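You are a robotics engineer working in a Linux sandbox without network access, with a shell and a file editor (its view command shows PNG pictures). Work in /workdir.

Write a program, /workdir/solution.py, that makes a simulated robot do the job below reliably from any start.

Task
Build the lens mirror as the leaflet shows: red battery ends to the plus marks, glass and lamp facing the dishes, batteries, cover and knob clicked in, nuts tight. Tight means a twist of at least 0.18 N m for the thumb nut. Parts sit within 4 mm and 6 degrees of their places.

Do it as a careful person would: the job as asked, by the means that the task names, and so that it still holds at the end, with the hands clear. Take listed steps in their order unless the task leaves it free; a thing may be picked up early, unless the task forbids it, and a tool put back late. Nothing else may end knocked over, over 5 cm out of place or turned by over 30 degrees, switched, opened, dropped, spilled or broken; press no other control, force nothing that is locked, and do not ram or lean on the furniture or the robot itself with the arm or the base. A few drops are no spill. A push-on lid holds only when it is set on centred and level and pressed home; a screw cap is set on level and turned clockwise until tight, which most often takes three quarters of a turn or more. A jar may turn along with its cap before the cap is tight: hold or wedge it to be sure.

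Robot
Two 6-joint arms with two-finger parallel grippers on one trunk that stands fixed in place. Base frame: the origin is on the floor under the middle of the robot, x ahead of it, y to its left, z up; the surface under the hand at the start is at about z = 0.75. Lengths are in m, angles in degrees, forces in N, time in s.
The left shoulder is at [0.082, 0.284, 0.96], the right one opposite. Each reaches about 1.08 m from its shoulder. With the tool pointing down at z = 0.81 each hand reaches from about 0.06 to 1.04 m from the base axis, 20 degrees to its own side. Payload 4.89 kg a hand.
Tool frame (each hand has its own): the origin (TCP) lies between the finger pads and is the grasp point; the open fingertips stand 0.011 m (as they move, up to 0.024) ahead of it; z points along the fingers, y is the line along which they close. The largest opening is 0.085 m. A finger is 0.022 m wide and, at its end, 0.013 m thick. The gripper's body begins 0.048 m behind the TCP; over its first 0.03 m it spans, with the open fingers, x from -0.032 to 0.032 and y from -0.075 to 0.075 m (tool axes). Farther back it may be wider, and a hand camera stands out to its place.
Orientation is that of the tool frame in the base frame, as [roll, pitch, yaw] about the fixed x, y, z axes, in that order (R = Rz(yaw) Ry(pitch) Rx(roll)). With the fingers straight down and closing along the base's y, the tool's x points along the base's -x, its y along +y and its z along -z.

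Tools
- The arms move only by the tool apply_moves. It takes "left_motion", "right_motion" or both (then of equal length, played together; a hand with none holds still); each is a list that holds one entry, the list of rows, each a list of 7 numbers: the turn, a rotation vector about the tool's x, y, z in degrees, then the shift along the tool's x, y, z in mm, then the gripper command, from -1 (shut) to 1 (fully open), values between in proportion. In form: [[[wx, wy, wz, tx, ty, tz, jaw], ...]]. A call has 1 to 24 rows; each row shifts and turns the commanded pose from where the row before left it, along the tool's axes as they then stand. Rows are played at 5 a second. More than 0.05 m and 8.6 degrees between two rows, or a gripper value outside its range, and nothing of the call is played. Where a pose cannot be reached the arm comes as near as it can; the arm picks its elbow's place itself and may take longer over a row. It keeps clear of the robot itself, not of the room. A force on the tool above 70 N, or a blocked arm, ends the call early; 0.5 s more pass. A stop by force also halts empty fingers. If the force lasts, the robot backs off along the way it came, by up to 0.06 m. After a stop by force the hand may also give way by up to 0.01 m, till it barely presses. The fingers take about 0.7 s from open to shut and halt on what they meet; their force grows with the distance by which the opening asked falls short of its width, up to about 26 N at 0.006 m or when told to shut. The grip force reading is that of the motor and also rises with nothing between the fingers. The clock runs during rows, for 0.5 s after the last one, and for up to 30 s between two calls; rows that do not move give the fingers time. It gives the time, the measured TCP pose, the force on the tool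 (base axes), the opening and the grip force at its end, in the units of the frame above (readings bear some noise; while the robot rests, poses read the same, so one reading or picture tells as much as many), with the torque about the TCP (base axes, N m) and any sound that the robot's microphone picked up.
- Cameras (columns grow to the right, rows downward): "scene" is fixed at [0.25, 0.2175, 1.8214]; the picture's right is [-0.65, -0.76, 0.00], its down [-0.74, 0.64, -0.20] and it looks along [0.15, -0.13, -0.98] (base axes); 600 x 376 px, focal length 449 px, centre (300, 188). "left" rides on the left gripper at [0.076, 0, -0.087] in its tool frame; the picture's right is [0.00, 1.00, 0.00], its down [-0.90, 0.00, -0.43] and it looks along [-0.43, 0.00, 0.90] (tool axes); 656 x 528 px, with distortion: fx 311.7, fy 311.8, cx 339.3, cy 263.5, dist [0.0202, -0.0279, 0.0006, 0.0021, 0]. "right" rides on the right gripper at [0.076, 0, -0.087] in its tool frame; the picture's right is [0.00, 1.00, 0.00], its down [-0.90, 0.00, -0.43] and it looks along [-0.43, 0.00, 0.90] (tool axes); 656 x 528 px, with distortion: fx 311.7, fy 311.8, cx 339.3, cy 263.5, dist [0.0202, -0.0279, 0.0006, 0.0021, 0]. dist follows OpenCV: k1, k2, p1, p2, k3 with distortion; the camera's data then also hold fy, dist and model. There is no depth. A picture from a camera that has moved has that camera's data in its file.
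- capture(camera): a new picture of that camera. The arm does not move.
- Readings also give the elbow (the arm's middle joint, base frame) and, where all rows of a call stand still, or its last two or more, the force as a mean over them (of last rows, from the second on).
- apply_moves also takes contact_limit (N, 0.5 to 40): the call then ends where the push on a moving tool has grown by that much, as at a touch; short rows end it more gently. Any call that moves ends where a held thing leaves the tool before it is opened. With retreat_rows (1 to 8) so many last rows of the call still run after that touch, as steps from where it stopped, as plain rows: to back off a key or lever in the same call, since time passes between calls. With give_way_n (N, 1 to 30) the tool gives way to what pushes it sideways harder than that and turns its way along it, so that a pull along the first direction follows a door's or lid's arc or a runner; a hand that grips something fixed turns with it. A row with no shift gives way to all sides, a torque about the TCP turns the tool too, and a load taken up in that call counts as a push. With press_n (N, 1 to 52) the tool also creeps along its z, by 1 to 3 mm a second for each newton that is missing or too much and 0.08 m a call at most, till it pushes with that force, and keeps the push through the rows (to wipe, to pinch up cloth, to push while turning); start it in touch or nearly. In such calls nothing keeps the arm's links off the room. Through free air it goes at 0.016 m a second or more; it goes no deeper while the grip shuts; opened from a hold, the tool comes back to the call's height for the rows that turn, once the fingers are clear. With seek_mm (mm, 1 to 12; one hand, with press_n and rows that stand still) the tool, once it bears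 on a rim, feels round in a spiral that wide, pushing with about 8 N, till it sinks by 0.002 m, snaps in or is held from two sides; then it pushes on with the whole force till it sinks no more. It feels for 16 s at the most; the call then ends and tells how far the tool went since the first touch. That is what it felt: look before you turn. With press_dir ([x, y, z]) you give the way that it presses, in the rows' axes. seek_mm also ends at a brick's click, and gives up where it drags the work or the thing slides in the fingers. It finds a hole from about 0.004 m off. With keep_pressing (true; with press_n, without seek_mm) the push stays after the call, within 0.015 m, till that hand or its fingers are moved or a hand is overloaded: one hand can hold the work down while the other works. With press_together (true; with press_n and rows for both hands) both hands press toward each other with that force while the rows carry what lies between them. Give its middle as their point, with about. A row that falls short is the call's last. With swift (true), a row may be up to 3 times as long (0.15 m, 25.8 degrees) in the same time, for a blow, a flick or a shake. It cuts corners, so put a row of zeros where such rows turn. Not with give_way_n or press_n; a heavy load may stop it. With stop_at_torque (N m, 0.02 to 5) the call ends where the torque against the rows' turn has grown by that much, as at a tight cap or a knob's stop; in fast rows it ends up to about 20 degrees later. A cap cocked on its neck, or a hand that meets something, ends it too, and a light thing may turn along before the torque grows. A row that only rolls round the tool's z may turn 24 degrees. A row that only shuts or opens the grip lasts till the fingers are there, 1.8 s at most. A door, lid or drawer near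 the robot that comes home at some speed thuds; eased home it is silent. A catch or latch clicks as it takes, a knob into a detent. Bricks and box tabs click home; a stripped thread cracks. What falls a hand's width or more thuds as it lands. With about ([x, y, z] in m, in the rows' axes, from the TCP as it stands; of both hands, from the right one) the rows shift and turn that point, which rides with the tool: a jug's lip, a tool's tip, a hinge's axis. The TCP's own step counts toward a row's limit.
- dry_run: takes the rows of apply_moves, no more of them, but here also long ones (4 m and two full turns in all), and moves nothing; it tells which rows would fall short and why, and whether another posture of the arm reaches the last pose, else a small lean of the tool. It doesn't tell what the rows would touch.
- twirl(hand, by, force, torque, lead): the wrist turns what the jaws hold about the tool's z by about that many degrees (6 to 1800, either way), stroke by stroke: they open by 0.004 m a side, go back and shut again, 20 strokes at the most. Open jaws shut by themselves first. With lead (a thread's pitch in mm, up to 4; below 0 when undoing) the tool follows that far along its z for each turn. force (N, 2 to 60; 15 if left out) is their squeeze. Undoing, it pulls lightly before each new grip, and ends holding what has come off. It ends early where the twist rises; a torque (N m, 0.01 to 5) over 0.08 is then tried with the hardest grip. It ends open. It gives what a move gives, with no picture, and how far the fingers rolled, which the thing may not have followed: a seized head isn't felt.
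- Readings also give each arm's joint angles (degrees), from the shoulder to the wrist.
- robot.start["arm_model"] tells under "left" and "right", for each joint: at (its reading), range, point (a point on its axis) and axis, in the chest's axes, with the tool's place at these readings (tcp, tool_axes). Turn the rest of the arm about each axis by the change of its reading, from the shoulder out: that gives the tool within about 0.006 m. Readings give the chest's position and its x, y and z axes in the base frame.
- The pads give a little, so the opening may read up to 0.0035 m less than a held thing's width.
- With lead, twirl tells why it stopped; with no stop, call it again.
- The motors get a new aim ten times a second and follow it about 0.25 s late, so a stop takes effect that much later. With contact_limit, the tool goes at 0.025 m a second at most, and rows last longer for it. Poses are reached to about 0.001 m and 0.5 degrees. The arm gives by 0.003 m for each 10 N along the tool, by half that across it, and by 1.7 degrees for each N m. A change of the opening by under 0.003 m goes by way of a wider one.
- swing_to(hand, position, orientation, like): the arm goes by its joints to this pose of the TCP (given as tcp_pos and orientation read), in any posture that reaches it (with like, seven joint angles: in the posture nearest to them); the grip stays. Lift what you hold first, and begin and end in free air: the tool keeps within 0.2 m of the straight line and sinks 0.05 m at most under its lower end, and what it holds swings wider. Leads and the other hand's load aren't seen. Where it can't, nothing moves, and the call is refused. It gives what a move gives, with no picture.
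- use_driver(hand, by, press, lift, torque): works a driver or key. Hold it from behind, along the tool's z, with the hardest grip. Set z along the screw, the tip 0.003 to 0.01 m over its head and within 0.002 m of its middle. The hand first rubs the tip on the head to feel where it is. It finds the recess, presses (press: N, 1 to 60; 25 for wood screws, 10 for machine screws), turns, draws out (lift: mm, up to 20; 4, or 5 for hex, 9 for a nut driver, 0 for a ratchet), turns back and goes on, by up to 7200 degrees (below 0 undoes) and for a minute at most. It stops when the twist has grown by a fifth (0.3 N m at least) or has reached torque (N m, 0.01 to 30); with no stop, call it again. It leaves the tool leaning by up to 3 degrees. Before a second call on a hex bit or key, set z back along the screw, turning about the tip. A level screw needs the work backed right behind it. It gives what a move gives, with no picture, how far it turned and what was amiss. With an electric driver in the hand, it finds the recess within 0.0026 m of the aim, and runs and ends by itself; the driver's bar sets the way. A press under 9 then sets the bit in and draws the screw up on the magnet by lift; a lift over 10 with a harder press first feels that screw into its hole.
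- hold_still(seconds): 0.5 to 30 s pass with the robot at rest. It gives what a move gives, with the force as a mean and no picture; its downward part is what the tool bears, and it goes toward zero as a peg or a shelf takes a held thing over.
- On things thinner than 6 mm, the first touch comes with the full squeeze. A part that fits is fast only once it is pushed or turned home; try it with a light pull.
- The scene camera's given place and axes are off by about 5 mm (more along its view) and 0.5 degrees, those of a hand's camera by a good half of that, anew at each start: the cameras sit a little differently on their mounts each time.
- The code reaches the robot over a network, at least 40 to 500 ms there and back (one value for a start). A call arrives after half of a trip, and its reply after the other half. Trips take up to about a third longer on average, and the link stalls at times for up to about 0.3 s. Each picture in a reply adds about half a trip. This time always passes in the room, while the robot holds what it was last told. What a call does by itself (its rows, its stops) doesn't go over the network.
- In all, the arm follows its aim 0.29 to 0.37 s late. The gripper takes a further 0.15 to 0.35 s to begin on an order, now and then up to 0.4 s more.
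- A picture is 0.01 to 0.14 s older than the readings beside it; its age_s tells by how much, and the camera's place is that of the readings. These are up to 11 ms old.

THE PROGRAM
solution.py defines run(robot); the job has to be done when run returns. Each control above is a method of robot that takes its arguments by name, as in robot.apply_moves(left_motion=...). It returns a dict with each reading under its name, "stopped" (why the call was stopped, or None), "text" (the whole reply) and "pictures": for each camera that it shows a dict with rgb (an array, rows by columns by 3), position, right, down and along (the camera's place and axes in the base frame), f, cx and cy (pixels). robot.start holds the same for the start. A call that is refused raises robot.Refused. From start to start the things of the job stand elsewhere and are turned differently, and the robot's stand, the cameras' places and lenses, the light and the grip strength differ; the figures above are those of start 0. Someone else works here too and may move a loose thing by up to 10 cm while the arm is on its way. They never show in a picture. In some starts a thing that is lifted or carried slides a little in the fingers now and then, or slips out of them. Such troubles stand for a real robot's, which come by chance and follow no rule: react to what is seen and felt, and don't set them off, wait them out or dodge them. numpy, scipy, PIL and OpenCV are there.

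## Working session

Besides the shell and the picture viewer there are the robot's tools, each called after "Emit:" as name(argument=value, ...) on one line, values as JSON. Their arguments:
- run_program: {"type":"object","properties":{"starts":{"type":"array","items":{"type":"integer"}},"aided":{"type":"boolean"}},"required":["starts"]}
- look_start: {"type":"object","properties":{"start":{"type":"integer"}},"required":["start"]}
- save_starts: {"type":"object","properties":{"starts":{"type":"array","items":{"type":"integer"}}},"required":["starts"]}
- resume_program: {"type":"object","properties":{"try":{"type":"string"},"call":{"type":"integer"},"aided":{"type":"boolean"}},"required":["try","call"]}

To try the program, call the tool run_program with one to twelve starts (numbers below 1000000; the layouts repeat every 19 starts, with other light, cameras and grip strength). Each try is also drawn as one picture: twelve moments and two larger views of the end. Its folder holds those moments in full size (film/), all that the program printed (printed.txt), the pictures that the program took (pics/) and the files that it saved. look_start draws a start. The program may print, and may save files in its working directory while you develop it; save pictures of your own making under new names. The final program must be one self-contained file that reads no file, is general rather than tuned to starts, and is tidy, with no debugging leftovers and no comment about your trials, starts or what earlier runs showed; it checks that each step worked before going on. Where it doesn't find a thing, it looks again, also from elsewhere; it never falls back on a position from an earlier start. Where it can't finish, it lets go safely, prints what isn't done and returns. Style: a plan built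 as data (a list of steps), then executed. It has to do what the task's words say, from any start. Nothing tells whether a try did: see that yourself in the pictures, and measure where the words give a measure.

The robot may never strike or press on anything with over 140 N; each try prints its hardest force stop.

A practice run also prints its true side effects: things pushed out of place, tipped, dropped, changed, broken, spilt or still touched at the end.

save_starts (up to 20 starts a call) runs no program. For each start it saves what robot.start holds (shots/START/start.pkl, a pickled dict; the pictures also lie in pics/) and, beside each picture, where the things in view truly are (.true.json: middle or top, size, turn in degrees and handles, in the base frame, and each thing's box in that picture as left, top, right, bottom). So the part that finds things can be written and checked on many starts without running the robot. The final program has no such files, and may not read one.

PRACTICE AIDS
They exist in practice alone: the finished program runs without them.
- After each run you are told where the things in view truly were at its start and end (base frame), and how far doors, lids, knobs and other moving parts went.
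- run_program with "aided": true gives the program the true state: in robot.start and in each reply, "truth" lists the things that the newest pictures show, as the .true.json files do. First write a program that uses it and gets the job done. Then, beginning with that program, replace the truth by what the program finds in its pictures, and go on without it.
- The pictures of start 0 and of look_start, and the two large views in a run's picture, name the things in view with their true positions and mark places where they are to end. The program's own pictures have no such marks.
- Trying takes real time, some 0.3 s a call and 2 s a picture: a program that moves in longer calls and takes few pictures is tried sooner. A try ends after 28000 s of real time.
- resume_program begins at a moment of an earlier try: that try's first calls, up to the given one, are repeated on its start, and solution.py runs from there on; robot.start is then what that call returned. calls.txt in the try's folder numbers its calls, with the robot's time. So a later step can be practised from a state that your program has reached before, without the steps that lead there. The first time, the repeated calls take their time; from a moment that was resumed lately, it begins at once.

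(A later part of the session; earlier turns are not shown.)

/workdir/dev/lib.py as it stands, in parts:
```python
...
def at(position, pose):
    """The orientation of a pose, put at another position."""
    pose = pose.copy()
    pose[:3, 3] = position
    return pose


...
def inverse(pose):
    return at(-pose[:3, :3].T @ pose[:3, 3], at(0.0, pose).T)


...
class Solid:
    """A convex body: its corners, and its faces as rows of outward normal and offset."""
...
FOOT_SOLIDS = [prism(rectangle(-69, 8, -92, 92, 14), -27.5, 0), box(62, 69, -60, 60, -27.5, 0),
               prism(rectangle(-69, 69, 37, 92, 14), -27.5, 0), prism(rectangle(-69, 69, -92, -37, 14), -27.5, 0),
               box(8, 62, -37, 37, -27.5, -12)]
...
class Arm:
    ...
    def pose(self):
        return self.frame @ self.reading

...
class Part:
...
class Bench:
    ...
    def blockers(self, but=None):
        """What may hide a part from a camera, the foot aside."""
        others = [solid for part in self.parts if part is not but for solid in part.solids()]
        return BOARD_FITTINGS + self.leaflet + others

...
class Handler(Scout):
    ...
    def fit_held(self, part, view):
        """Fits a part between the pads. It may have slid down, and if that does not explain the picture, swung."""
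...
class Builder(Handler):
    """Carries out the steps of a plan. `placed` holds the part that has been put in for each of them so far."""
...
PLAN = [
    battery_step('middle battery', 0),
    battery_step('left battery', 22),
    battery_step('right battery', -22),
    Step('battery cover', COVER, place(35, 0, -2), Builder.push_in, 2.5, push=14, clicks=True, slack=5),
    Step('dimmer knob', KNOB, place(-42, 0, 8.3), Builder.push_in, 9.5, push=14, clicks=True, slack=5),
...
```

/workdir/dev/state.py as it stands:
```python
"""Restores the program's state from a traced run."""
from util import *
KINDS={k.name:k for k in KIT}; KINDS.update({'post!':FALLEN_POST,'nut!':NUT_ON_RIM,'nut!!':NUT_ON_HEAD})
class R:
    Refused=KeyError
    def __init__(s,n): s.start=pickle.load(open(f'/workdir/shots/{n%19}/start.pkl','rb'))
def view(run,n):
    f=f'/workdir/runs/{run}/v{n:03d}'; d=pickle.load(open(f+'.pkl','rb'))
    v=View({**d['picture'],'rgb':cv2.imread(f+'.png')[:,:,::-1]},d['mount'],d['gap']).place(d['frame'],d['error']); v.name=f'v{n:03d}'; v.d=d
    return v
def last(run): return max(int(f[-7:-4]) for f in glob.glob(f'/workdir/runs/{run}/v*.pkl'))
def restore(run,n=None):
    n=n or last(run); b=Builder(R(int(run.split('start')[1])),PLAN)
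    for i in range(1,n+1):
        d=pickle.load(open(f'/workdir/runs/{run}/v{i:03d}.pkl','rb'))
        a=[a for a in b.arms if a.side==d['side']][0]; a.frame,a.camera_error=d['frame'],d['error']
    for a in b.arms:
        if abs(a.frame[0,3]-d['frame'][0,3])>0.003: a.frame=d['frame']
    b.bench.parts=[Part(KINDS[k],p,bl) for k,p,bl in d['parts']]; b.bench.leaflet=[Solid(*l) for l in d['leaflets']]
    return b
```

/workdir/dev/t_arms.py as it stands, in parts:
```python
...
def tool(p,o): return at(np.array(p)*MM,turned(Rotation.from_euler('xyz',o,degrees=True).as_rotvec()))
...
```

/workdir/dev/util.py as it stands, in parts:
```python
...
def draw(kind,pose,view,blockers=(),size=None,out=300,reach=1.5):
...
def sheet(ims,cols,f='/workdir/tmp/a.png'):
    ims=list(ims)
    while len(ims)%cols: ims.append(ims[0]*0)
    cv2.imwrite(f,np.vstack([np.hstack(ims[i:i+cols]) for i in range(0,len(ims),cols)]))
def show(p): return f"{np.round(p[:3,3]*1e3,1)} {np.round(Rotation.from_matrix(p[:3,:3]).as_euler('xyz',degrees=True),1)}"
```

```bash
cd /workdir/runs; for s in 35 39 42; do echo == $s; grep -n -B22 "TROUBLE" 018_start$s/trace.txt | grep -vE "   pic" | cut -c1-215 | head -64; done
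```

```text
== 35
666-[558 1136]   FIT lamp bar ['v074', 'v075'] 2 [199, 221] [164, 165] 0.78 [-4.0,-1.3,148.9] [-0.2,0.0,0.3] moved [-0.5,-1.2,-0.0] [-0.1,-0.0,0.2] 
667-[558 1136]   FIT post ['v074', 'v075'] 0.3 [0, 40] [0, 29] 0.72 [-2.9,-73.4,-20.5] [0.6,-0.1,-179.2] moved [0.0,0.0,-0.0] [-0.1,0.2,-0.0] 
668-[558 1136]   FIT post ['v074', 'v075'] 0.3 [18, 37] [17, 26] 0.78 [-3.3,71.8,-20.3] [0.6,-0.1,0.6] moved [0.0,-0.0,0.0] [-0.2,0.1,0.0] 
669-[558 1136] STEP right nut
670-[558 1136]  placed []
671-[559 1140]    . l apply 1  [-101.2, 531.3, 312.4] [-179.9, 0.1, -180.0] f [-0.9, 0.3, -0.5] tz -0.01 gap 0.0375 
672-[561 1145]    . r apply 16  [-103.4, -588.8, 318.1] [-180.0, -0.1, -179.8] f [-0.3, 0.2, 0.7] tz 0.03 gap 0.0851 
673-[563 1151]    . l apply 23  [-117.6, -9.2, 44.2] [178.4, -0.2, 104.3] f [-0.6, -0.3, -0.9] tz -0.01 gap 0.0375 
674-[563 1151]  GRASP left True part [-115.9,-8.9,-20.6] [0.4,-1.4,-0.7] hold [-0.0,0.0,20.1] [180.0,0.0,105.0] 0.0375 2.0
676-[564 1151]   FIT nut ['v076'] 2 [77] [69] 0.9 [-115.7,-8.6,-20.5] [0.8,-1.1,-0.8] moved [0.2,0.3,0.1] [0.5,0.3,-0.0] 
677-[565 1153]    . l apply 3  [-116.5, -10.1, 39.3] [178.9, -0.4, 104.3] f [0.8, -0.2, -0.7] tz -0.02 gap 0.0375 
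678-[566 1154]    . l apply 3  [-117.1, -9.3, 39.4] [178.9, -0.4, 104.3] f [0.0, 0.0, 0.1] tz 0.03 gap 0.0375 
679-[567 1158]    . l apply 11 {'contact_limit': 6} [-116.1, -8.5, 0.6] [178.5, -0.7, 104.3] f [0.3, -0.2, -0.9] tz 0.02 gap 0.0375 
680-[568 1159]    . l apply 3  [-116.9, -9.0, -1.4] [178.9, -0.5, 104.3] f [-1.0, 0.0, 0.8] tz -0.05 gap 0.0375 
681-[569 1161]    . l apply 3  [-116.0, -9.5, -0.4] [178.9, -0.5, 104.3] f [0.0, 0.3, -0.4] tz -0.01 gap 0.0375 
682-[570 1162]    . l apply 3  [-116.9, -9.1, -0.4] [178.2, -0.2, 104.3] f [-0.2, 0.9, -0.2] tz 0.01 gap 0.0375 
683-[571 1164]    . l apply 3  [-116.1, -8.5, -0.4] [178.5, -0.7, 104.3] f [0.5, 0.2, 0.1] tz -0.01 gap 0.0375 
684-[572 1165]    . l apply 1  [-116.1, -8.4, -0.5] [178.8, -0.6, 104.3] f [-0.6, -1.0, 0.6] tz 0.02 gap 0.0263 
685-[573 1168]    . l apply 7 {'contact_limit': 12} [-115.8, -8.9, 29.5] [178.8, -0.6, 104.3] f [0.8, 0.8, 0.1] tz 0.0 gap 0.0129 
686-[574 1170]    . l apply 1  [-115.8, -8.9, 29.5] [178.8, -0.6, 104.3] f [0.1, 0.5, -0.3] tz 0.02 gap 0.0381 
687-[575 1172]    . l apply 10 {'contact_limit': 12} [-115.7, -9.5, 74.5] [178.8, -0.5, 104.3] f [-0.9, 0.6, -0.2] tz 0.0 gap 0.0381 
688:[575 1172] TROUBLE <run_path>.Trouble: the nut did not come up with the fingers
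== 39
60-[64 117] LEAF [([0.228, -0.192, -0.041], [0.478, 0.31, 0.247])]
61-[64 117] STEP middle battery
62-[64 117]  placed []
63-[65 150]    . l apply 1  [47.0, 528.4, 316.4] [179.9, -0.1, -179.9] f [0.0, 0.2, -0.3] tz 0.01 gap 0.026 
64-[67 155]    . r apply 17  [48.7, -587.7, 316.2] [179.9, -0.1, -179.9] f [-0.7, 0.0, -0.1] tz 0.02 gap 0.0854 
65-[69 160]    . l apply 16  [4.8, 366.9, 42.8] [179.8, -10.9, 176.1] f [0.5, 1.0, -1.2] tz 0.0 gap 0.026 
66-[69 160]  GRASP left True part [-0.8,366.5,-26.6] [-0.0,-0.9,-4.0] hold [8.7,0.0,22.3] [180.0,-12.0,180.0] 0.026000000000000002 3.5
68-[70 160]   FIT battery ['v019'] 2 [97] [90] 0.93 [-1.0,366.6,-26.4] [-0.0,-1.3,-3.6] moved [-0.2,0.1,0.2] [-0.0,-0.5,0.4] 
69-[71 163]    . l apply 3  [6.6, 366.1, 35.6] [179.9, -10.9, 176.1] f [0.8, -0.2, -0.7] tz -0.01 gap 0.026 
70-[72 164]    . l apply 3  [6.6, 366.2, 35.6] [-179.6, -11.0, 176.5] f [0.5, 0.4, 0.2] tz -0.01 gap 0.026 
71-[73 166]    . l apply 3  [6.5, 366.2, 35.7] [180.0, -10.4, 176.6] f [0.5, 0.9, -0.1] tz 0.01 gap 0.026 
72-[74 168]    . l apply 3  [7.5, 366.0, 36.3] [179.9, -10.8, 176.2] f [0.0, 0.5, 0.3] tz -0.06 gap 0.026 
73-[75 171]    . l apply 12 {'contact_limit': 6} [7.0, 366.8, -4.8] [179.9, -10.8, 176.2] f [-0.7, 0.3, -0.3] tz 0.0 gap 0.026 
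74-[76 173]    . l apply 3  [7.9, 365.5, -3.6] [179.9, -10.8, 176.7] f [0.3, 1.1, -0.2] tz -0.01 gap 0.026 
75-[77 175]    . l apply 3  [6.7, 365.5, -4.3] [-180.0, -10.3, 176.7] f [0.2, -0.2, 0.4] tz 0.01 gap 0.026 
76-[78 176]    . l apply 3  [7.3, 366.7, -3.3] [179.9, -10.8, 176.2] f [0.3, -0.5, 0.4] tz -0.01 gap 0.026 
77-[79 178]    . l apply 3  [7.2, 365.7, -4.3] [-179.6, -10.9, 176.6] f [0.1, -0.6, 0.5] tz 0.03 gap 0.026 
78-[80 180]    . l apply 1  [7.1, 365.7, -4.3] [-179.6, -10.9, 176.6] f [0.0, -0.2, -0.7] tz 0.0 gap 0.0142 
79-[81 182]    . l apply 7 {'contact_limit': 12} [7.5, 366.1, 25.8] [-179.6, -10.9, 176.6] f [-0.4, 0.0, -1.6] tz 0.02 gap 0.0142 
80-[81 182]  LIFTED battery
81-[83 186]    . l apply 23  [-26.8, 214.1, 81.4] [179.6, -11.0, 177.9] f [-0.6, 2.4, 0.1] tz 0.04 top 53 gap 0.0 ['stopped in row 11 (left hand): the held thing left the tool; the commanded pose is now the measured
82:[83 186] TROUBLE <run_path>.Trouble: the left hand was stopped on its way (stopped in row 11 (left hand): the held thing left the tool; the commanded pose is now the measured one)
--
116-[95 206]      nut [-110.8,382.6,-26.6] [-1.1,-1.0,1.3] 
117-[95 206]      cover [78.4,343.5,-30.0] [4.7,2.2,153.8] 
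118-[95 206]      battery [21.7,374.9,-26.5] [0.0,-0.5,74.8] 
119-[95 206]  placed []
120-[96 217]    . l apply 1  [0.4, 194.8, 133.6] [-179.9, -0.2, -30.0] f [0.4, 0.1, 0.4] tz -0.03 gap 0.0257 
121-[98 222]    . l apply 19  [21.8, 379.0, 39.7] [-179.9, 0.4, -105.3] f [0.5, 0.3, -1.4] tz 0.03 gap 0.0257 
122-[98 222]  GRASP left True part [21.7,374.9,-26.5] [0.0,-0.5,74.8] hold [6.0,0.0,20.6] [180.0,0.0,180.0] 0.026000000000000002 2.3
124-[99 222]   FIT battery ['v023'] 2 [100] [96] 0.96 [21.5,374.8,-26.1] [0.0,-0.6,74.7] moved [-0.2,-0.1,0.4] [0.1,-0.0,-0.1] 
125-[100 225]    . l apply 3  [23.4, 380.3, 34.7] [-180.0, 0.9, -105.3] f [0.1, -0.5, 0.5] tz -0.01 gap 0.0257 
126-[101 226]    . l apply 3  [23.4, 380.4, 34.7] [180.0, 0.3, -105.3] f [-0.8, -0.3, -0.7] tz 0.02 gap 0.0257 
127-[102 228]    . l apply 3  [23.2, 380.4, 33.7] [180.0, 0.3, -105.3] f [0.6, 0.0, 0.2] tz 0.0 gap 0.0257 
128-[103 230]    . l apply 3  [22.9, 379.4, 34.4] [-180.0, 0.8, -105.3] f [-0.1, 0.6, 0.9] tz 0.01 gap 0.0257 
129-[104 233]    . l apply 11 {'contact_limit': 6} [23.2, 380.7, -4.9] [-180.0, 0.8, -105.3] f [-0.6, 0.7, 0.5] tz 0.02 gap 0.0257 
130-[105 235]    . l apply 3  [23.2, 380.7, -4.9] [180.0, 0.3, -105.3] f [-0.4, -0.2, 0.3] tz 0.02 gap 0.0257 
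131-[106 236]    . l apply 3  [22.8, 379.2, -6.1] [180.0, 0.3, -105.3] f [0.2, -0.4, -0.1] tz -0.04 gap 0.0257 
132-[107 238]    . l apply 3  [21.9, 379.6, -4.9] [-180.0, 0.8, -105.3] f [-0.8, -0.1, 0.2] tz 0.03 gap 0.0257 
133-[108 240]    . l apply 3  [22.3, 380.8, -4.9] [-180.0, 0.8, -105.3] f [-1.0, -0.8, 0.0] tz 0.01 gap 0.0257 
134-[109 242]    . l apply 1  [23.2, 380.4, -4.9] [180.0, 0.3, -105.3] f [-0.1, 0.2, 0.9] tz -0.02 gap 0.014 
135-[110 244]    . l apply 7 {'contact_limit': 12} [23.3, 381.1, 24.0] [180.0, 0.3, -105.3] f [-0.7, 0.2, -0.2] tz 0.0 gap 0.0001 ['stopped in row 7 (left hand): the held thing left the tool; the commanded pose is n
136-[111 246]    . l apply 1  [23.2, 381.0, 23.9] [179.9, 0.3, -105.3] f [0.7, -0.7, 0.7] tz 0.0 gap 0.026 
137-[112 250]    . l apply 10 {'contact_limit': 12} [23.3, 380.7, 68.6] [-180.0, 0.4, -105.3] f [-0.2, -0.1, 0.1] tz 0.0 gap 0.026 
138:[112 250] TROUBLE <run_path>.Trouble: the battery did not come up with the fingers
--
914-[733 1717]    . l apply 1  [-77.3, -3.3, 302.2] [-179.9, -0.1, 179.7] f [-0.2, -0.4, 0.6] tz 0.01 gap 0.0853 
916-[736 1724]    . l apply 24  [61.4, 37.2, 302.3] [-179.9, -0.2, 30.5] f [0.1, -0.4, -0.8] tz 0.03 gap 0.0853 
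917-[737 1726]    . l apply 1  [61.4, 37.2, 302.3] [-179.9, -0.2, 30.5] f [0.6, -0.1, -1.4] tz 0.01 gap 0.0853 
919-[738 1726]   FIT nut ['v098', 'v099'] 2 [48, 45] [44, 37] 0.87 [-4.3,-75.9,163.1] [0.2,-0.0,0.0] moved [-0.5,-0.0,-0.2] [0.2,-0.0,0.0] 
920-[738 1726]   FIT post ['v098', 'v099'] 0.3 [41, 37] [32, 34] 0.85 [-4.0,-71.8,-20.7] [-0.0,0.2,-179.9] moved [-0.1,-0.0,-0.0] [0.2,-0.5,-0.2] 
921-[738 1726]   FIT post ['v098', 'v099'] 0.3 [41, 36] [28, 36] 0.83 [-3.8,72.0,-20.2] [-0.3,-0.1,0.6] moved [-0.0,0.1,0.0] [0.2,-0.1,0.2] 
922-[738 1726] STEP left nut
923-[738 1726]  placed ['right nut']
924-[739 1733]    . l apply 1  [61.4, 37.2, 302.4] [180.0, -0.2, 30.5] f [0.9, 0.3, 0.1] tz 0.03 gap 0.0378 
925-[741 1739]    . l apply 24  [-108.2, 380.7, 43.8] [-179.9, -22.6, 135.9] f [0.1, 0.1, -0.9] tz -0.01 gap 0.0378 
926-[742 1741]    . l apply 2  [-108.2, 380.7, 43.8] [-179.9, -22.6, 135.9] f [-0.6, 0.0, 0.2] tz 0.0 gap 0.0378 
927-[742 1741]  GRASP left True part [-110.7,382.6,-26.4] [-1.0,-1.0,1.3] hold [3.6,-3.6,22.5] [180.0,-24.0,135.0] 0.0375 4.4
929-[743 1741]   FIT nut ['v100'] 2 [72] [70] 0.97 [-111.2,382.5,-26.4] [-1.5,-1.7,1.4] moved [-0.5,-0.1,0.0] [-0.4,-0.7,0.0] 
930-[744 1743]    . l apply 3  [-109.7, 379.9, 35.5] [179.6, -21.7, 136.6] f [0.3, 1.1, 0.8] tz -0.02 gap 0.0378 
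931-[745 1745]    . l apply 3  [-108.7, 379.7, 35.5] [179.6, -21.7, 136.6] f [0.7, -1.0, -1.2] tz 0.03 gap 0.0378 
932-[746 1747]    . l apply 3  [-108.9, 380.6, 36.3] [-179.7, -21.9, 136.3] f [-0.2, 0.9, -0.1] tz -0.01 gap 0.0378 
933-[747 1749]    . l apply 3  [-109.0, 380.6, 36.3] [179.5, -21.7, 136.6] f [0.3, -0.2, -1.1] tz -0.02 gap 0.0378 
934-[748 1752]    . l apply 12 {'contact_limit': 6} [-108.8, 381.2, 1.0] [-179.8, -21.6, 135.9] f [0.0, -0.1, 0.1] tz 0.01 gap 0.0378 ["left hand out of reach, approached as far as the arm can: row 12 (row 12: the a
== 42
508-[424 867]    . l apply 6 {'press_n': 8, 'seek_mm': 3} [-2.3, -70.4, 135.7] [-179.7, 2.6, 89.8] f [-2.5, -0.8, 9.0] tz 0.03 gap 0.0201 ['the left tool went since the first touch: [0.0017, 0.0006, -0.0004]']
509-[424 867]   height 7.21
510-[424 867]   height 7.21
511-[425 869]    . l apply 5 {'contact_limit': 12} [-2.4, -70.2, 149.0] [-179.8, 2.7, 90.8] f [-1.0, 1.1, -0.4] tz -0.05 gap 0.0201 
512-[426 871]    . l apply 3  [-3.9, -70.7, 152.4] [179.6, 2.4, 90.2] f [-1.1, -0.3, -0.4] tz 0.0 gap 0.0201 
513-[427 872]    . l apply 3  [-4.2, -71.5, 151.4] [179.5, 2.0, 90.7] f [-0.8, 0.2, 0.5] tz -0.02 gap 0.0201 
514-[428 874]    . l apply 3  [-4.2, -71.5, 151.2] [179.5, 2.0, 90.7] f [0.8, 0.8, -1.3] tz 0.01 gap 0.0201 
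515-[429 875]    . l apply 3  [-4.2, -71.1, 151.8] [179.7, 2.4, 90.7] f [0.7, -0.1, -0.7] tz 0.03 gap 0.0201 
517-[430 875]   FIT post ['v060'] 1.5 [191] [158] 0.83 [-3.7,-70.9,3.3] [-0.8,-0.0,-179.9] moved [-0.3,1.6,0.0] [0.9,0.1,-0.1] 
518-[430 875]   HELD 0.83 [191] [-3.7,-70.9,3.3] [-0.8,-0.0,-179.9] 0.3 
519-[430 875]   HOLD slid 1.6 [0.4,-1.5,148.4] [179.7,3.1,-89.5] frame [474.3,-20.7,784.5] [0.0,0.0,0.1]
520-[431 877]    . l apply 3  [-4.3, -69.8, 151.6] [179.8, 3.0, 90.2] f [0.7, 0.5, -0.5] tz -0.01 gap 0.0201 
521-[432 879]    . l apply 3  [-4.5, -70.2, 151.4] [179.7, 2.9, 90.6] f [1.0, 1.5, 0.0] tz -0.03 gap 0.0201 
523-[433 879]   FIT post ['v061'] 1.5 [192] [152] 0.79 [-3.8,-70.9,2.7] [-0.4,0.1,180.0] moved [0.3,0.3,-0.1] [0.1,-0.1,-0.0] 
524-[433 879]   HELD 0.79 [192] [-3.8,-70.9,2.7] [-0.4,0.1,180.0] 0.3 
525-[433 879]   HOLD slid 0.4 [0.3,-1.5,148.5] [179.8,3.3,-89.5] frame [474.3,-20.7,784.5] [0.0,0.0,0.1]
526-[434 881]    . l apply 3  [-4.3, -70.0, 151.9] [179.8, 3.4, 90.6] f [1.4, 1.4, 0.0] tz -0.01 gap 0.0201 
527-[435 882]    . l apply 3  [-4.6, -70.7, 151.8] [179.8, 3.4, 90.6] f [1.1, 1.8, -1.3] tz 0.01 gap 0.0201 
528-[436 884]    . l apply 3  [-3.8, -71.0, 151.6] [179.9, 3.3, 91.1] f [0.2, 1.3, -1.2] tz 0.0 gap 0.0201 
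529-[437 886]    . l apply 3  [-4.5, -70.6, 151.5] [179.8, 3.3, 90.5] f [1.1, -0.6, 0.1] tz 0.03 gap 0.0201 
530:[437 886] TROUBLE <run_path>.Trouble: the post does not go in
--
582-[474 974]    . l apply 15  [95.3, 348.8, 54.1] [-179.5, -13.3, -90.5] f [0.4, 1.2, -0.4] tz 0.01 gap 0.0308 
583-[474 974]  GRASP left False part [95.7,334.7,-6.5] [-0.3,13.5,89.6] hold [-0.0,0.0,16.9] [180.0,0.0,180.0] 0.031 4.4
585-[475 974]   FIT post ['v069'] 2 [140] [94] 0.67 [95.7,334.9,-5.6] [-0.3,14.6,89.5] moved [-0.0,0.2,0.8] [-1.1,0.0,-0.2] 
586-[476 976]    . l apply 3  [95.7, 350.0, 50.1] [180.0, -14.6, -90.4] f [-0.6, 0.4, 0.0] tz -0.01 gap 0.0308 
587-[477 977]    . l apply 3  [96.2, 349.8, 50.1] [-179.5, -14.8, -90.5] f [0.6, 0.0, -0.2] tz 0.03 gap 0.0308 
588-[478 979]    . l apply 3  [95.2, 349.4, 49.0] [-179.5, -14.8, -90.5] f [-0.5, 0.7, -0.2] tz -0.02 gap 0.0308 
589-[479 980]    . l apply 3  [95.2, 349.4, 49.0] [-180.0, -14.6, -90.4] f [-0.5, 0.4, 0.1] tz -0.01 gap 0.0308 
590-[480 983]    . l apply 11 {'contact_limit': 6} [96.4, 339.5, 11.4] [-180.0, -14.6, -90.4] f [-0.1, -0.2, -0.8] tz 0.02 gap 0.0308 
591-[481 985]    . l apply 3  [94.8, 338.8, 10.2] [-179.3, -14.3, -90.0] f [-1.0, -0.4, -0.2] tz 0.0 gap 0.0308 
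592-[482 986]    . l apply 3  [95.2, 339.8, 10.3] [-179.5, -14.8, -90.5] f [-0.2, -0.5, -0.4] tz -0.01 gap 0.0308 
593-[483 988]    . l apply 3  [95.9, 338.5, 11.5] [180.0, -14.6, -90.4] f [0.1, 0.6, 0.7] tz 0.01 gap 0.0308 
594-[484 989]    . l apply 3  [95.0, 339.0, 10.3] [180.0, -14.6, -90.4] f [-0.1, 1.2, -0.1] tz 0.02 gap 0.0308 
595-[485 991]    . l apply 1  [94.8, 339.1, 10.3] [-179.5, -14.8, -90.5] f [-0.6, 0.3, 1.1] tz -0.01 gap 0.0202 
596-[486 993]    . l apply 7 {'contact_limit': 12} [94.7, 338.9, 39.4] [-179.5, -14.8, -90.5] f [0.2, -0.1, -0.9] tz 0.0 gap 0.0202 
597-[486 993]  LIFTED post
598-[488 1020]    . l apply 24  [-79.7, -220.0, 90.2] [179.9, 0.3, -89.9] f [-0.1, -0.3, -1.7] tz 0.0 top 136 gap 0.0202 
599-[489 1022]    . l apply 7  [-79.8, -220.3, 20.3] [179.9, 0.3, -89.9] f [0.5, -0.1, -1.0] tz 0.04 gap 0.0202 
601-[490 1022]   FIT post ['v070'] 1.5 [116] [74] 0.64 [-80.4,-220.6,4.1] [0.0,0.1,90.3] moved [-0.1,-0.3,0.4] [-0.4,-0.0,0.3] 
602-[490 1022]   HELD 0.98 [105] [-80.2,-220.3,7.5] [0.0,-1.4,90.1] 0.1 
603-[490 1022]   HOLD slid 5.8 [0.2,0.0,12.7] [180.0,-1.1,179.9] frame [474.3,-20.7,784.5] [0.0,0.0,0.1]
604:[490 1022] TROUBLE <run_path>.Trouble: the post sits awkwardly in the fingers
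```

```bash
cd /workdir/runs; sed -n 440,582p 018_start42/trace.txt | grep -vE "   pic|^\S+ \S+      [a-z]" | cut -c1-200 | grep -vE "apply 3  \[" | head -90; sed -n 604,700p 018_start42/trace.txt | grep -E "STEP|TROUBLE|GRASP|HOLD|height" | cut -c1-200
```

```text
[381 748]    . l apply 24  [-11.0, -23.0, 181.9] [180.0, 0.0, 113.9] f [-0.2, 0.4, -1.3] tz 0.0 top 32 gap 0.0201 
[382 751]    . l apply 11  [-2.8, -72.0, 166.2] [-180.0, 0.0, 90.5] f [-0.1, 0.2, -0.3] tz 0.01 gap 0.0201 
[383 751]   FIT post ['v055'] 1.5 [185] [145] 0.78 [-3.1,-70.3,18.3] [-0.8,-0.3,-179.8] moved [-0.6,1.7,-0.0] [0.8,0.4,-0.2] 
[383 751]   HELD 0.78 [185] [-3.1,-70.3,18.3] [-0.8,-0.3,-179.8] 0.3 
[383 751]   HOLD slid 1.9 [0.4,-0.1,148.1] [179.6,0.8,-89.8] frame [474.3,-20.7,784.5] [0.0,0.0,0.1]
[384 754]    . l apply 5 {'contact_limit': 8} [-4.1, -72.3, 156.6] [179.7, 0.6, 90.5] f [0.3, -0.4, 0.7] tz 0.04 gap 0.0201 ['stopped in row 5 (left hand): TOUCH']
[385 756]    . l apply 5 {'contact_limit': 12} [-3.9, -71.4, 171.7] [179.7, 0.6, 90.5] f [0.3, 0.6, -1.4] tz 0.0 gap 0.0201 
[386 756]   FIT post ['v056'] 1.5 [186] [150] 0.81 [-3.7,-71.2,23.3] [-0.3,-0.1,-179.9] moved [-0.1,0.2,-0.1] [0.1,0.1,-0.1] 
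[386 756]   HELD 0.81 [186] [-3.7,-71.2,23.3] [-0.3,-0.1,-179.9] 0.4 
[386 756]   HOLD slid 0.3 [0.4,-0.2,148.2] [179.6,0.9,-89.7] frame [474.3,-20.7,784.5] [0.0,0.0,0.1]
[387 759]    . l apply 7 {'contact_limit': 8} [-4.1, -70.6, 150.5] [179.7, 0.6, 90.5] f [-0.4, 0.4, -1.3] tz -0.03 gap 0.0201 
[390 762]   FIT post ['v057'] 1.5 [187] [153] 0.82 [-4.0,-70.7,3.0] [-0.7,0.2,-179.9] moved [0.3,1.6,-0.1] [0.7,-0.1,-0.0] 
[390 762]   HELD 0.82 [187] [-4.0,-70.7,3.0] [-0.7,0.2,-179.9] 0.3 
[390 762]   HOLD slid 1.7 [0.4,-0.4,148.3] [179.7,1.6,-89.7] frame [474.3,-20.7,784.5] [0.0,0.0,0.1]
[393 768]    . l apply 11 {'contact_limit': 2.5} [-5.3, -72.3, 143.7] [179.5, 1.7, 90.5] f [0.1, 0.8, 0.5] tz -0.01 gap 0.0201 
[393 768]   height 15.37
[394 771]    . l apply 10 {'contact_limit': 4} [-4.7, -71.5, 136.7] [179.5, 2.0, 90.5] f [-0.2, 0.6, 0.5] tz -0.01 gap 0.0201 ['stopped in row 7 (left hand): TOUCH']
[395 773]    . l apply 6 {'press_n': 8} [-4.5, -71.6, 136.6] [179.6, 1.9, 90.5] f [-1.2, 1.2, 8.5] tz 0.0 gap 0.0201 
[395 773]   height 8.27
[396 790]    . l apply 6 {'press_n': 8, 'seek_mm': 3} [-2.7, -70.8, 136.4] [-179.9, 2.3, 89.5] f [-2.4, -0.4, 6.5] tz 0.04 gap 0.0201 ['the left tool went since the first touch: [0.0016, 0.0008, -0.00
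[396 790]   height 8.08
[396 790]   height 8.08
[397 792]    . l apply 5 {'contact_limit': 12} [-2.3, -71.2, 149.6] [-179.8, 2.1, 90.4] f [-1.7, -0.9, -0.9] tz -0.01 gap 0.0201 
[402 798]   FIT post ['v058'] 1.5 [188] [159] 0.85 [-3.7,-70.7,2.9] [-0.4,0.1,179.7] moved [-0.2,0.4,-0.1] [0.2,0.1,-0.1] 
[402 798]   HELD 0.85 [188] [-3.7,-70.7,2.9] [-0.4,0.1,179.7] 0.2 
[402 798]   HOLD slid 0.5 [0.4,-0.5,148.4] [179.6,1.8,-89.6] frame [474.3,-20.7,784.5] [0.0,0.0,0.1]
[407 807]    . l apply 11 {'contact_limit': 2.5} [-4.3, -71.7, 142.5] [179.6, 1.9, 90.2] f [0.1, 0.9, 0.4] tz 0.02 gap 0.0201 
[407 807]   height 14.06
[408 809]    . l apply 10 {'contact_limit': 4} [-4.3, -71.2, 136.3] [179.6, 2.1, 90.2] f [0.5, 1.3, 1.4] tz 0.02 gap 0.0201 ['stopped in row 7 (left hand): TOUCH']
[409 811]    . l apply 6 {'press_n': 8} [-3.9, -71.9, 136.3] [179.8, 1.9, 90.2] f [-1.0, 1.1, 9.6] tz 0.01 gap 0.0201 
[409 811]   height 7.86
[410 828]    . l apply 6 {'press_n': 8, 'seek_mm': 3} [-3.1, -74.3, 135.9] [179.8, 1.7, 89.5] f [-1.0, 3.2, 8.5] tz 0.04 gap 0.0201 ['the left tool went since the first touch: [0.0008, -0.0024, -0.000
[410 828]   height 7.46
[410 828]   height 7.46
[411 830]    . l apply 5 {'contact_limit': 12} [-4.1, -74.0, 149.5] [179.6, 2.0, 90.3] f [1.2, 0.9, -1.3] tz -0.02 gap 0.0201 
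[416 836]   FIT post ['v059'] 1.5 [187] [158] 0.84 [-3.5,-70.9,2.7] [-0.5,0.1,180.0] moved [0.4,0.9,-0.1] [0.4,-0.2,-0.0] 
[416 836]   HELD 0.84 [187] [-3.5,-70.9,2.7] [-0.5,0.1,180.0] 0.3 
[416 836]   HOLD slid 1.0 [0.3,-0.7,148.5] [179.8,2.2,-89.5] frame [474.3,-20.7,784.5] [0.0,0.0,0.1]
[421 846]    . l apply 11 {'contact_limit': 2.5} [-4.5, -70.7, 142.6] [179.9, 2.5, 90.5] f [0.0, -0.1, -0.4] tz 0.03 gap 0.0201 
[421 846]   height 14.11
[422 848]    . l apply 10 {'contact_limit': 4} [-4.3, -70.6, 136.1] [179.9, 2.6, 90.5] f [-0.3, 0.4, 0.0] tz 0.0 gap 0.0201 ['stopped in row 7 (left hand): TOUCH']
[423 850]    . l apply 6 {'press_n': 8} [-4.2, -70.8, 135.9] [179.9, 2.5, 90.5] f [-0.4, 0.4, 8.5] tz 0.01 gap 0.0201 
[423 850]   height 7.41
[424 867]    . l apply 6 {'press_n': 8, 'seek_mm': 3} [-2.3, -70.4, 135.7] [-179.7, 2.6, 89.8] f [-2.5, -0.8, 9.0] tz 0.03 gap 0.0201 ['the left tool went since the first touch: [0.0017, 0.0006, -0.00
[424 867]   height 7.21
[424 867]   height 7.21
[425 869]    . l apply 5 {'contact_limit': 12} [-2.4, -70.2, 149.0] [-179.8, 2.7, 90.8] f [-1.0, 1.1, -0.4] tz -0.05 gap 0.0201 
[430 875]   FIT post ['v060'] 1.5 [191] [158] 0.83 [-3.7,-70.9,3.3] [-0.8,-0.0,-179.9] moved [-0.3,1.6,0.0] [0.9,0.1,-0.1] 
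[430 875]   HELD 0.83 [191] [-3.7,-70.9,3.3] [-0.8,-0.0,-179.9] 0.3 
[430 875]   HOLD slid 1.6 [0.4,-1.5,148.4] [179.7,3.1,-89.5] frame [474.3,-20.7,784.5] [0.0,0.0,0.1]
[433 879]   FIT post ['v061'] 1.5 [192] [152] 0.79 [-3.8,-70.9,2.7] [-0.4,0.1,180.0] moved [0.3,0.3,-0.1] [0.1,-0.1,-0.0] 
[433 879]   HELD 0.79 [192] [-3.8,-70.9,2.7] [-0.4,0.1,180.0] 0.3 
[433 879]   HOLD slid 0.4 [0.3,-1.5,148.5] [179.8,3.3,-89.5] frame [474.3,-20.7,784.5] [0.0,0.0,0.1]
[437 886] TROUBLE <run_path>.Trouble: the post does not go in
[439 891]    . l apply 21  [94.6, 256.4, 166.8] [179.9, 3.3, 90.6] f [1.0, -0.6, -0.5] tz 0.02 top 32 gap 0.0201 
[440 891]   FIT post ['v062'] 1.5 [193] [140] 0.73 [94.9,257.0,18.1] [-1.0,-0.1,179.8] moved [0.0,2.2,-0.1] [1.0,-0.0,-0.0] 
[440 891]   HELD 0.73 [193] [94.9,257.0,18.1] [-1.0,-0.1,179.8] 0.3 
[440 891]   HOLD slid 2.2 [0.3,-1.8,148.6] [179.8,4.3,-89.4] frame [474.3,-20.7,784.5] [0.0,0.0,0.1]
[441 894]    . l apply 5 {'contact_limit': 8} [94.3, 256.8, 153.1] [179.9, 4.3, 91.0] f [-0.3, 0.2, 0.1] tz -0.02 gap 0.0201 
[446 900]   FIT post ['v063'] 1.5 [193] [147] 0.76 [95.6,256.6,3.3] [-0.6,-0.1,-179.8] moved [-0.3,1.1,-0.1] [0.5,0.1,-0.0] 
[446 900]   HELD 0.76 [193] [95.6,256.6,3.3] [-0.6,-0.1,-179.8] 0.3 
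[446 900]   HOLD slid 1.2 [0.3,-2.0,148.7] [179.7,4.7,-89.4] frame [474.3,-20.7,784.5] [0.0,0.0,0.1]
[451 907]    . l apply 17 {'contact_limit': 3} [94.3, 257.1, 153.2] [179.6, 4.9, 90.9] f [0.2, 0.2, 0.2] tz -0.02 gap 0.0201 ['stopped in row 2 (left hand): TOUCH']
[451 907]   height 27.96
[452 925]    . l apply 6 {'press_n': 8, 'seek_mm': 4} [94.3, 256.6, 152.5] [179.5, 4.6, 91.0] f [0.3, -0.4, 6.6] tz 0.0 gap 0.0201 ['the left tool went since the first touch: [-0.0003, -0.0003, -0.000
[453 927]    . l apply 1  [94.2, 256.7, 152.6] [179.4, 4.6, 91.0] f [-0.2, -0.2, -0.5] tz 0.02 gap 0.0352 
[454 931]    . l apply 17 {'contact_limit': 12} [93.0, 255.7, 228.0] [179.4, 4.6, 91.5] f [0.6, -1.3, 0.1] tz -0.01 gap 0.0352 
[456 933]    . l apply 4  [95.3, 309.1, 282.6] [-179.6, 0.2, 90.1] f [-0.6, -0.1, 0.4] tz 0.0 gap 0.0352 
[457 935]    . l apply 1  [95.5, 309.4, 282.5] [-179.6, 0.1, 90.1] f [0.8, 0.9, -0.3] tz 0.0 gap 0.0848 
[460 940]    . l apply 18  [40.9, 255.0, 282.4] [179.9, 0.2, -179.8] f [-0.1, 0.2, 0.7] tz 0.02 gap 0.0848 
[461 940]   FIT post ['v064', 'v065'] 0.3 [120, 81] [23, 1] 0.12 [95.2,255.0,3.7] [-0.2,1.3,-179.7] moved [0.0,-0.0,-0.1] [0.0,-1.1,-0.0] 
[461 940] STEP right post
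[463 943]    . l apply 9  [30.0, 254.4, 187.5] [179.9, 0.2, -179.8] f [0.6, -0.4, 0.3] tz 0.0 gap 0.0848 
[466 948]    . l apply 18  [94.9, 320.4, 186.9] [-179.7, -0.1, 90.0] f [-0.3, 0.8, -0.7] tz 0.0 gap 0.0848 
[469 953]    . l apply 14  [151.9, 287.5, 187.6] [179.8, 0.3, 30.0] f [0.0, 1.5, 0.4] tz 0.0 gap 0.0848 
[470 953]   FIT post ['v066', 'v067', 'v068'] 2 [72, 114, 106] [66, 108, 98] 0.93 [95.2,184.6,-23.7] [-0.0,0.0,-0.0] moved [-0.1,-0.6,-0.1] [-0.1,0.1,0.4] 
[470 953]   FIT mirror ['v066', 'v067', 'v068'] 2 [0, 0, 0] [0, 0, 0] 0.0 [95.4,-212.0,34.2] [0.7,-0.3,0.0] moved [0.0,0.0,0.0] [-0.0,0.0,-0.0] 
[470 953]   FIT lamp bar ['v066', 'v067', 'v068'] 2 [0, 0, 0] [0, 0, 0] 0.0 [5.1,-212.1,-20.9] [-0.0,-1.8,0.0] moved [0.0,0.0,0.0] [0.0,0.0,-0.0] 
[470 953]   FIT nut ['v066', 'v067', 'v068'] 2 [40, 7, 0] [40, 7, 0] 1.0 [103.6,93.9,-20.5] [-0.5,0.8,-0.1] moved [-0.4,-0.1,-0.1] [0.2,0.1,-0.0] 
[470 953]   FIT nut ['v066', 'v067', 'v068'] 2 [0, 0, 3] [0, 0, 3] 0.12 [163.8,-126.3,-26.7] [0.0,1.7,-0.7] moved [-0.1,-0.1,0.1] [0.0,-0.0,-0.0] 
[470 953] STOCK 4 13
[470 953]  placed []
[471 964]    . l apply 1  [151.9, 287.5, 187.6] [179.8, 0.3, 30.0] f [0.1, 0.5, -0.9] tz -0.02 gap 0.0308 
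[473 970]    . l apply 24  [111.9, 331.2, 95.7] [-179.7, -9.5, -157.8] f [-0.5, -0.2, -0.3] tz -0.02 gap 0.0308 
[474 974]    . l apply 15  [95.3, 348.8, 54.1] [-179.5, -13.3, -90.5] f [0.4, 1.2, -0.4] tz 0.01 gap 0.0308 
[490 1022] TROUBLE <run_path>.Trouble: the post sits awkwardly in the fingers
[493 1056] STEP right post
[509 1094]  GRASP right True part [-80.5,-220.2,-17.3] [6.6,0.0,89.9] hold [2.6,0.0,19.3] [180.0,-36.0,180.0] 0.031 1.9
[525 1121]   HOLD slid 7.1 [-1.9,0.0,17.9] [180.0,-32.3,179.9] frame [473.8,-21.1,784.0] [-0.0,0.0,0.0]
[528 1125]   HOLD slid 0.5 [-1.9,0.0,17.6] [180.0,-32.4,179.9] frame [473.8,-21.1,784.0] [-0.0,0.0,0.0]
[533 1132]   HOLD slid 0.4 [-1.9,-0.0,17.4] [180.0,-32.5,179.9] frame [473.8,-21.1,784.0] [-0.0,0.0,0.0]
[552 1173]  GRASP right True part [-59.2,-193.7,-27.7] [-0.0,0.0,-178.7] hold [-0.0,-0.0,148.9] [-180.0,0.0,-90.0] 0.032 0.2
```

```bash
cd /workdir/dev; cat > t_x.py <<'EOF'
from state import *
def both(run,n):
    v=view(run,n); d=v.d
    b=Builder(R(0),PLAN)
    b.bench.parts=[Part(KINDS[k],p,bl) for k,p,bl in d['parts']]; b.bench.leaflet=[Solid(*l) for l in d['leaflets']]
    part=b.bench.parts[d['held'][0]]; part.pose=v.tool@inverse(d['held'][1])
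    fits=[]; old=b.refit
    b.refit=lambda *a,**k:(fits.append(old(*a,**k)),fits[-1])[1]
    f=b.fit_held(part,v)
    for g in fits: print(n,round(g.share,2),g.seen,g.score,show(at((g.pose-part.pose)[:3,3],g.pose@inverse(part.pose))))
    best=max(fits[1:],key=lambda g:g.score)
    return [draw(part.kind,g.pose,v,b.bench.blockers(part)+FOOT_SOLIDS,out=640) for g in (fits[0],best)]
sheet(both(sys.argv[1],int(sys.argv[2])),2)
EOF
python t_x.py 018_start42 55
```

```text
55 0.78 [185] 105 [-0.6  1.7 -0. ] [ 0.8  0.4 -0.2]
55 0.83 [186] 122 [-0.7  1.9 -1.2] [ 1.2  0.4 -0.2]
55 0.9 [172] 138 [-0.6 -0.1 -8.8] [-0.2  0.3 -0.2]
55 0.9 [172] 138 [-0.6 -0.1 -8.9] [-0.2  0.3 -0.2]
55 0.76 [164] 86 [ -0.4  -2.7 -18.1] [-1.5  0.2 -0.2]
55 0.76 [164] 86 [ -0.4  -2.7 -18.4] [-1.4  0.2 -0.2]
55 0.68 [142] 50 [ -0.6  -0.3 -30.8] [-0.2  0.3 -0.2]
55 0.65 [136] 40 [ -0.6  -0.1 -35.5] [-0.1  0.2 -0.1]
```

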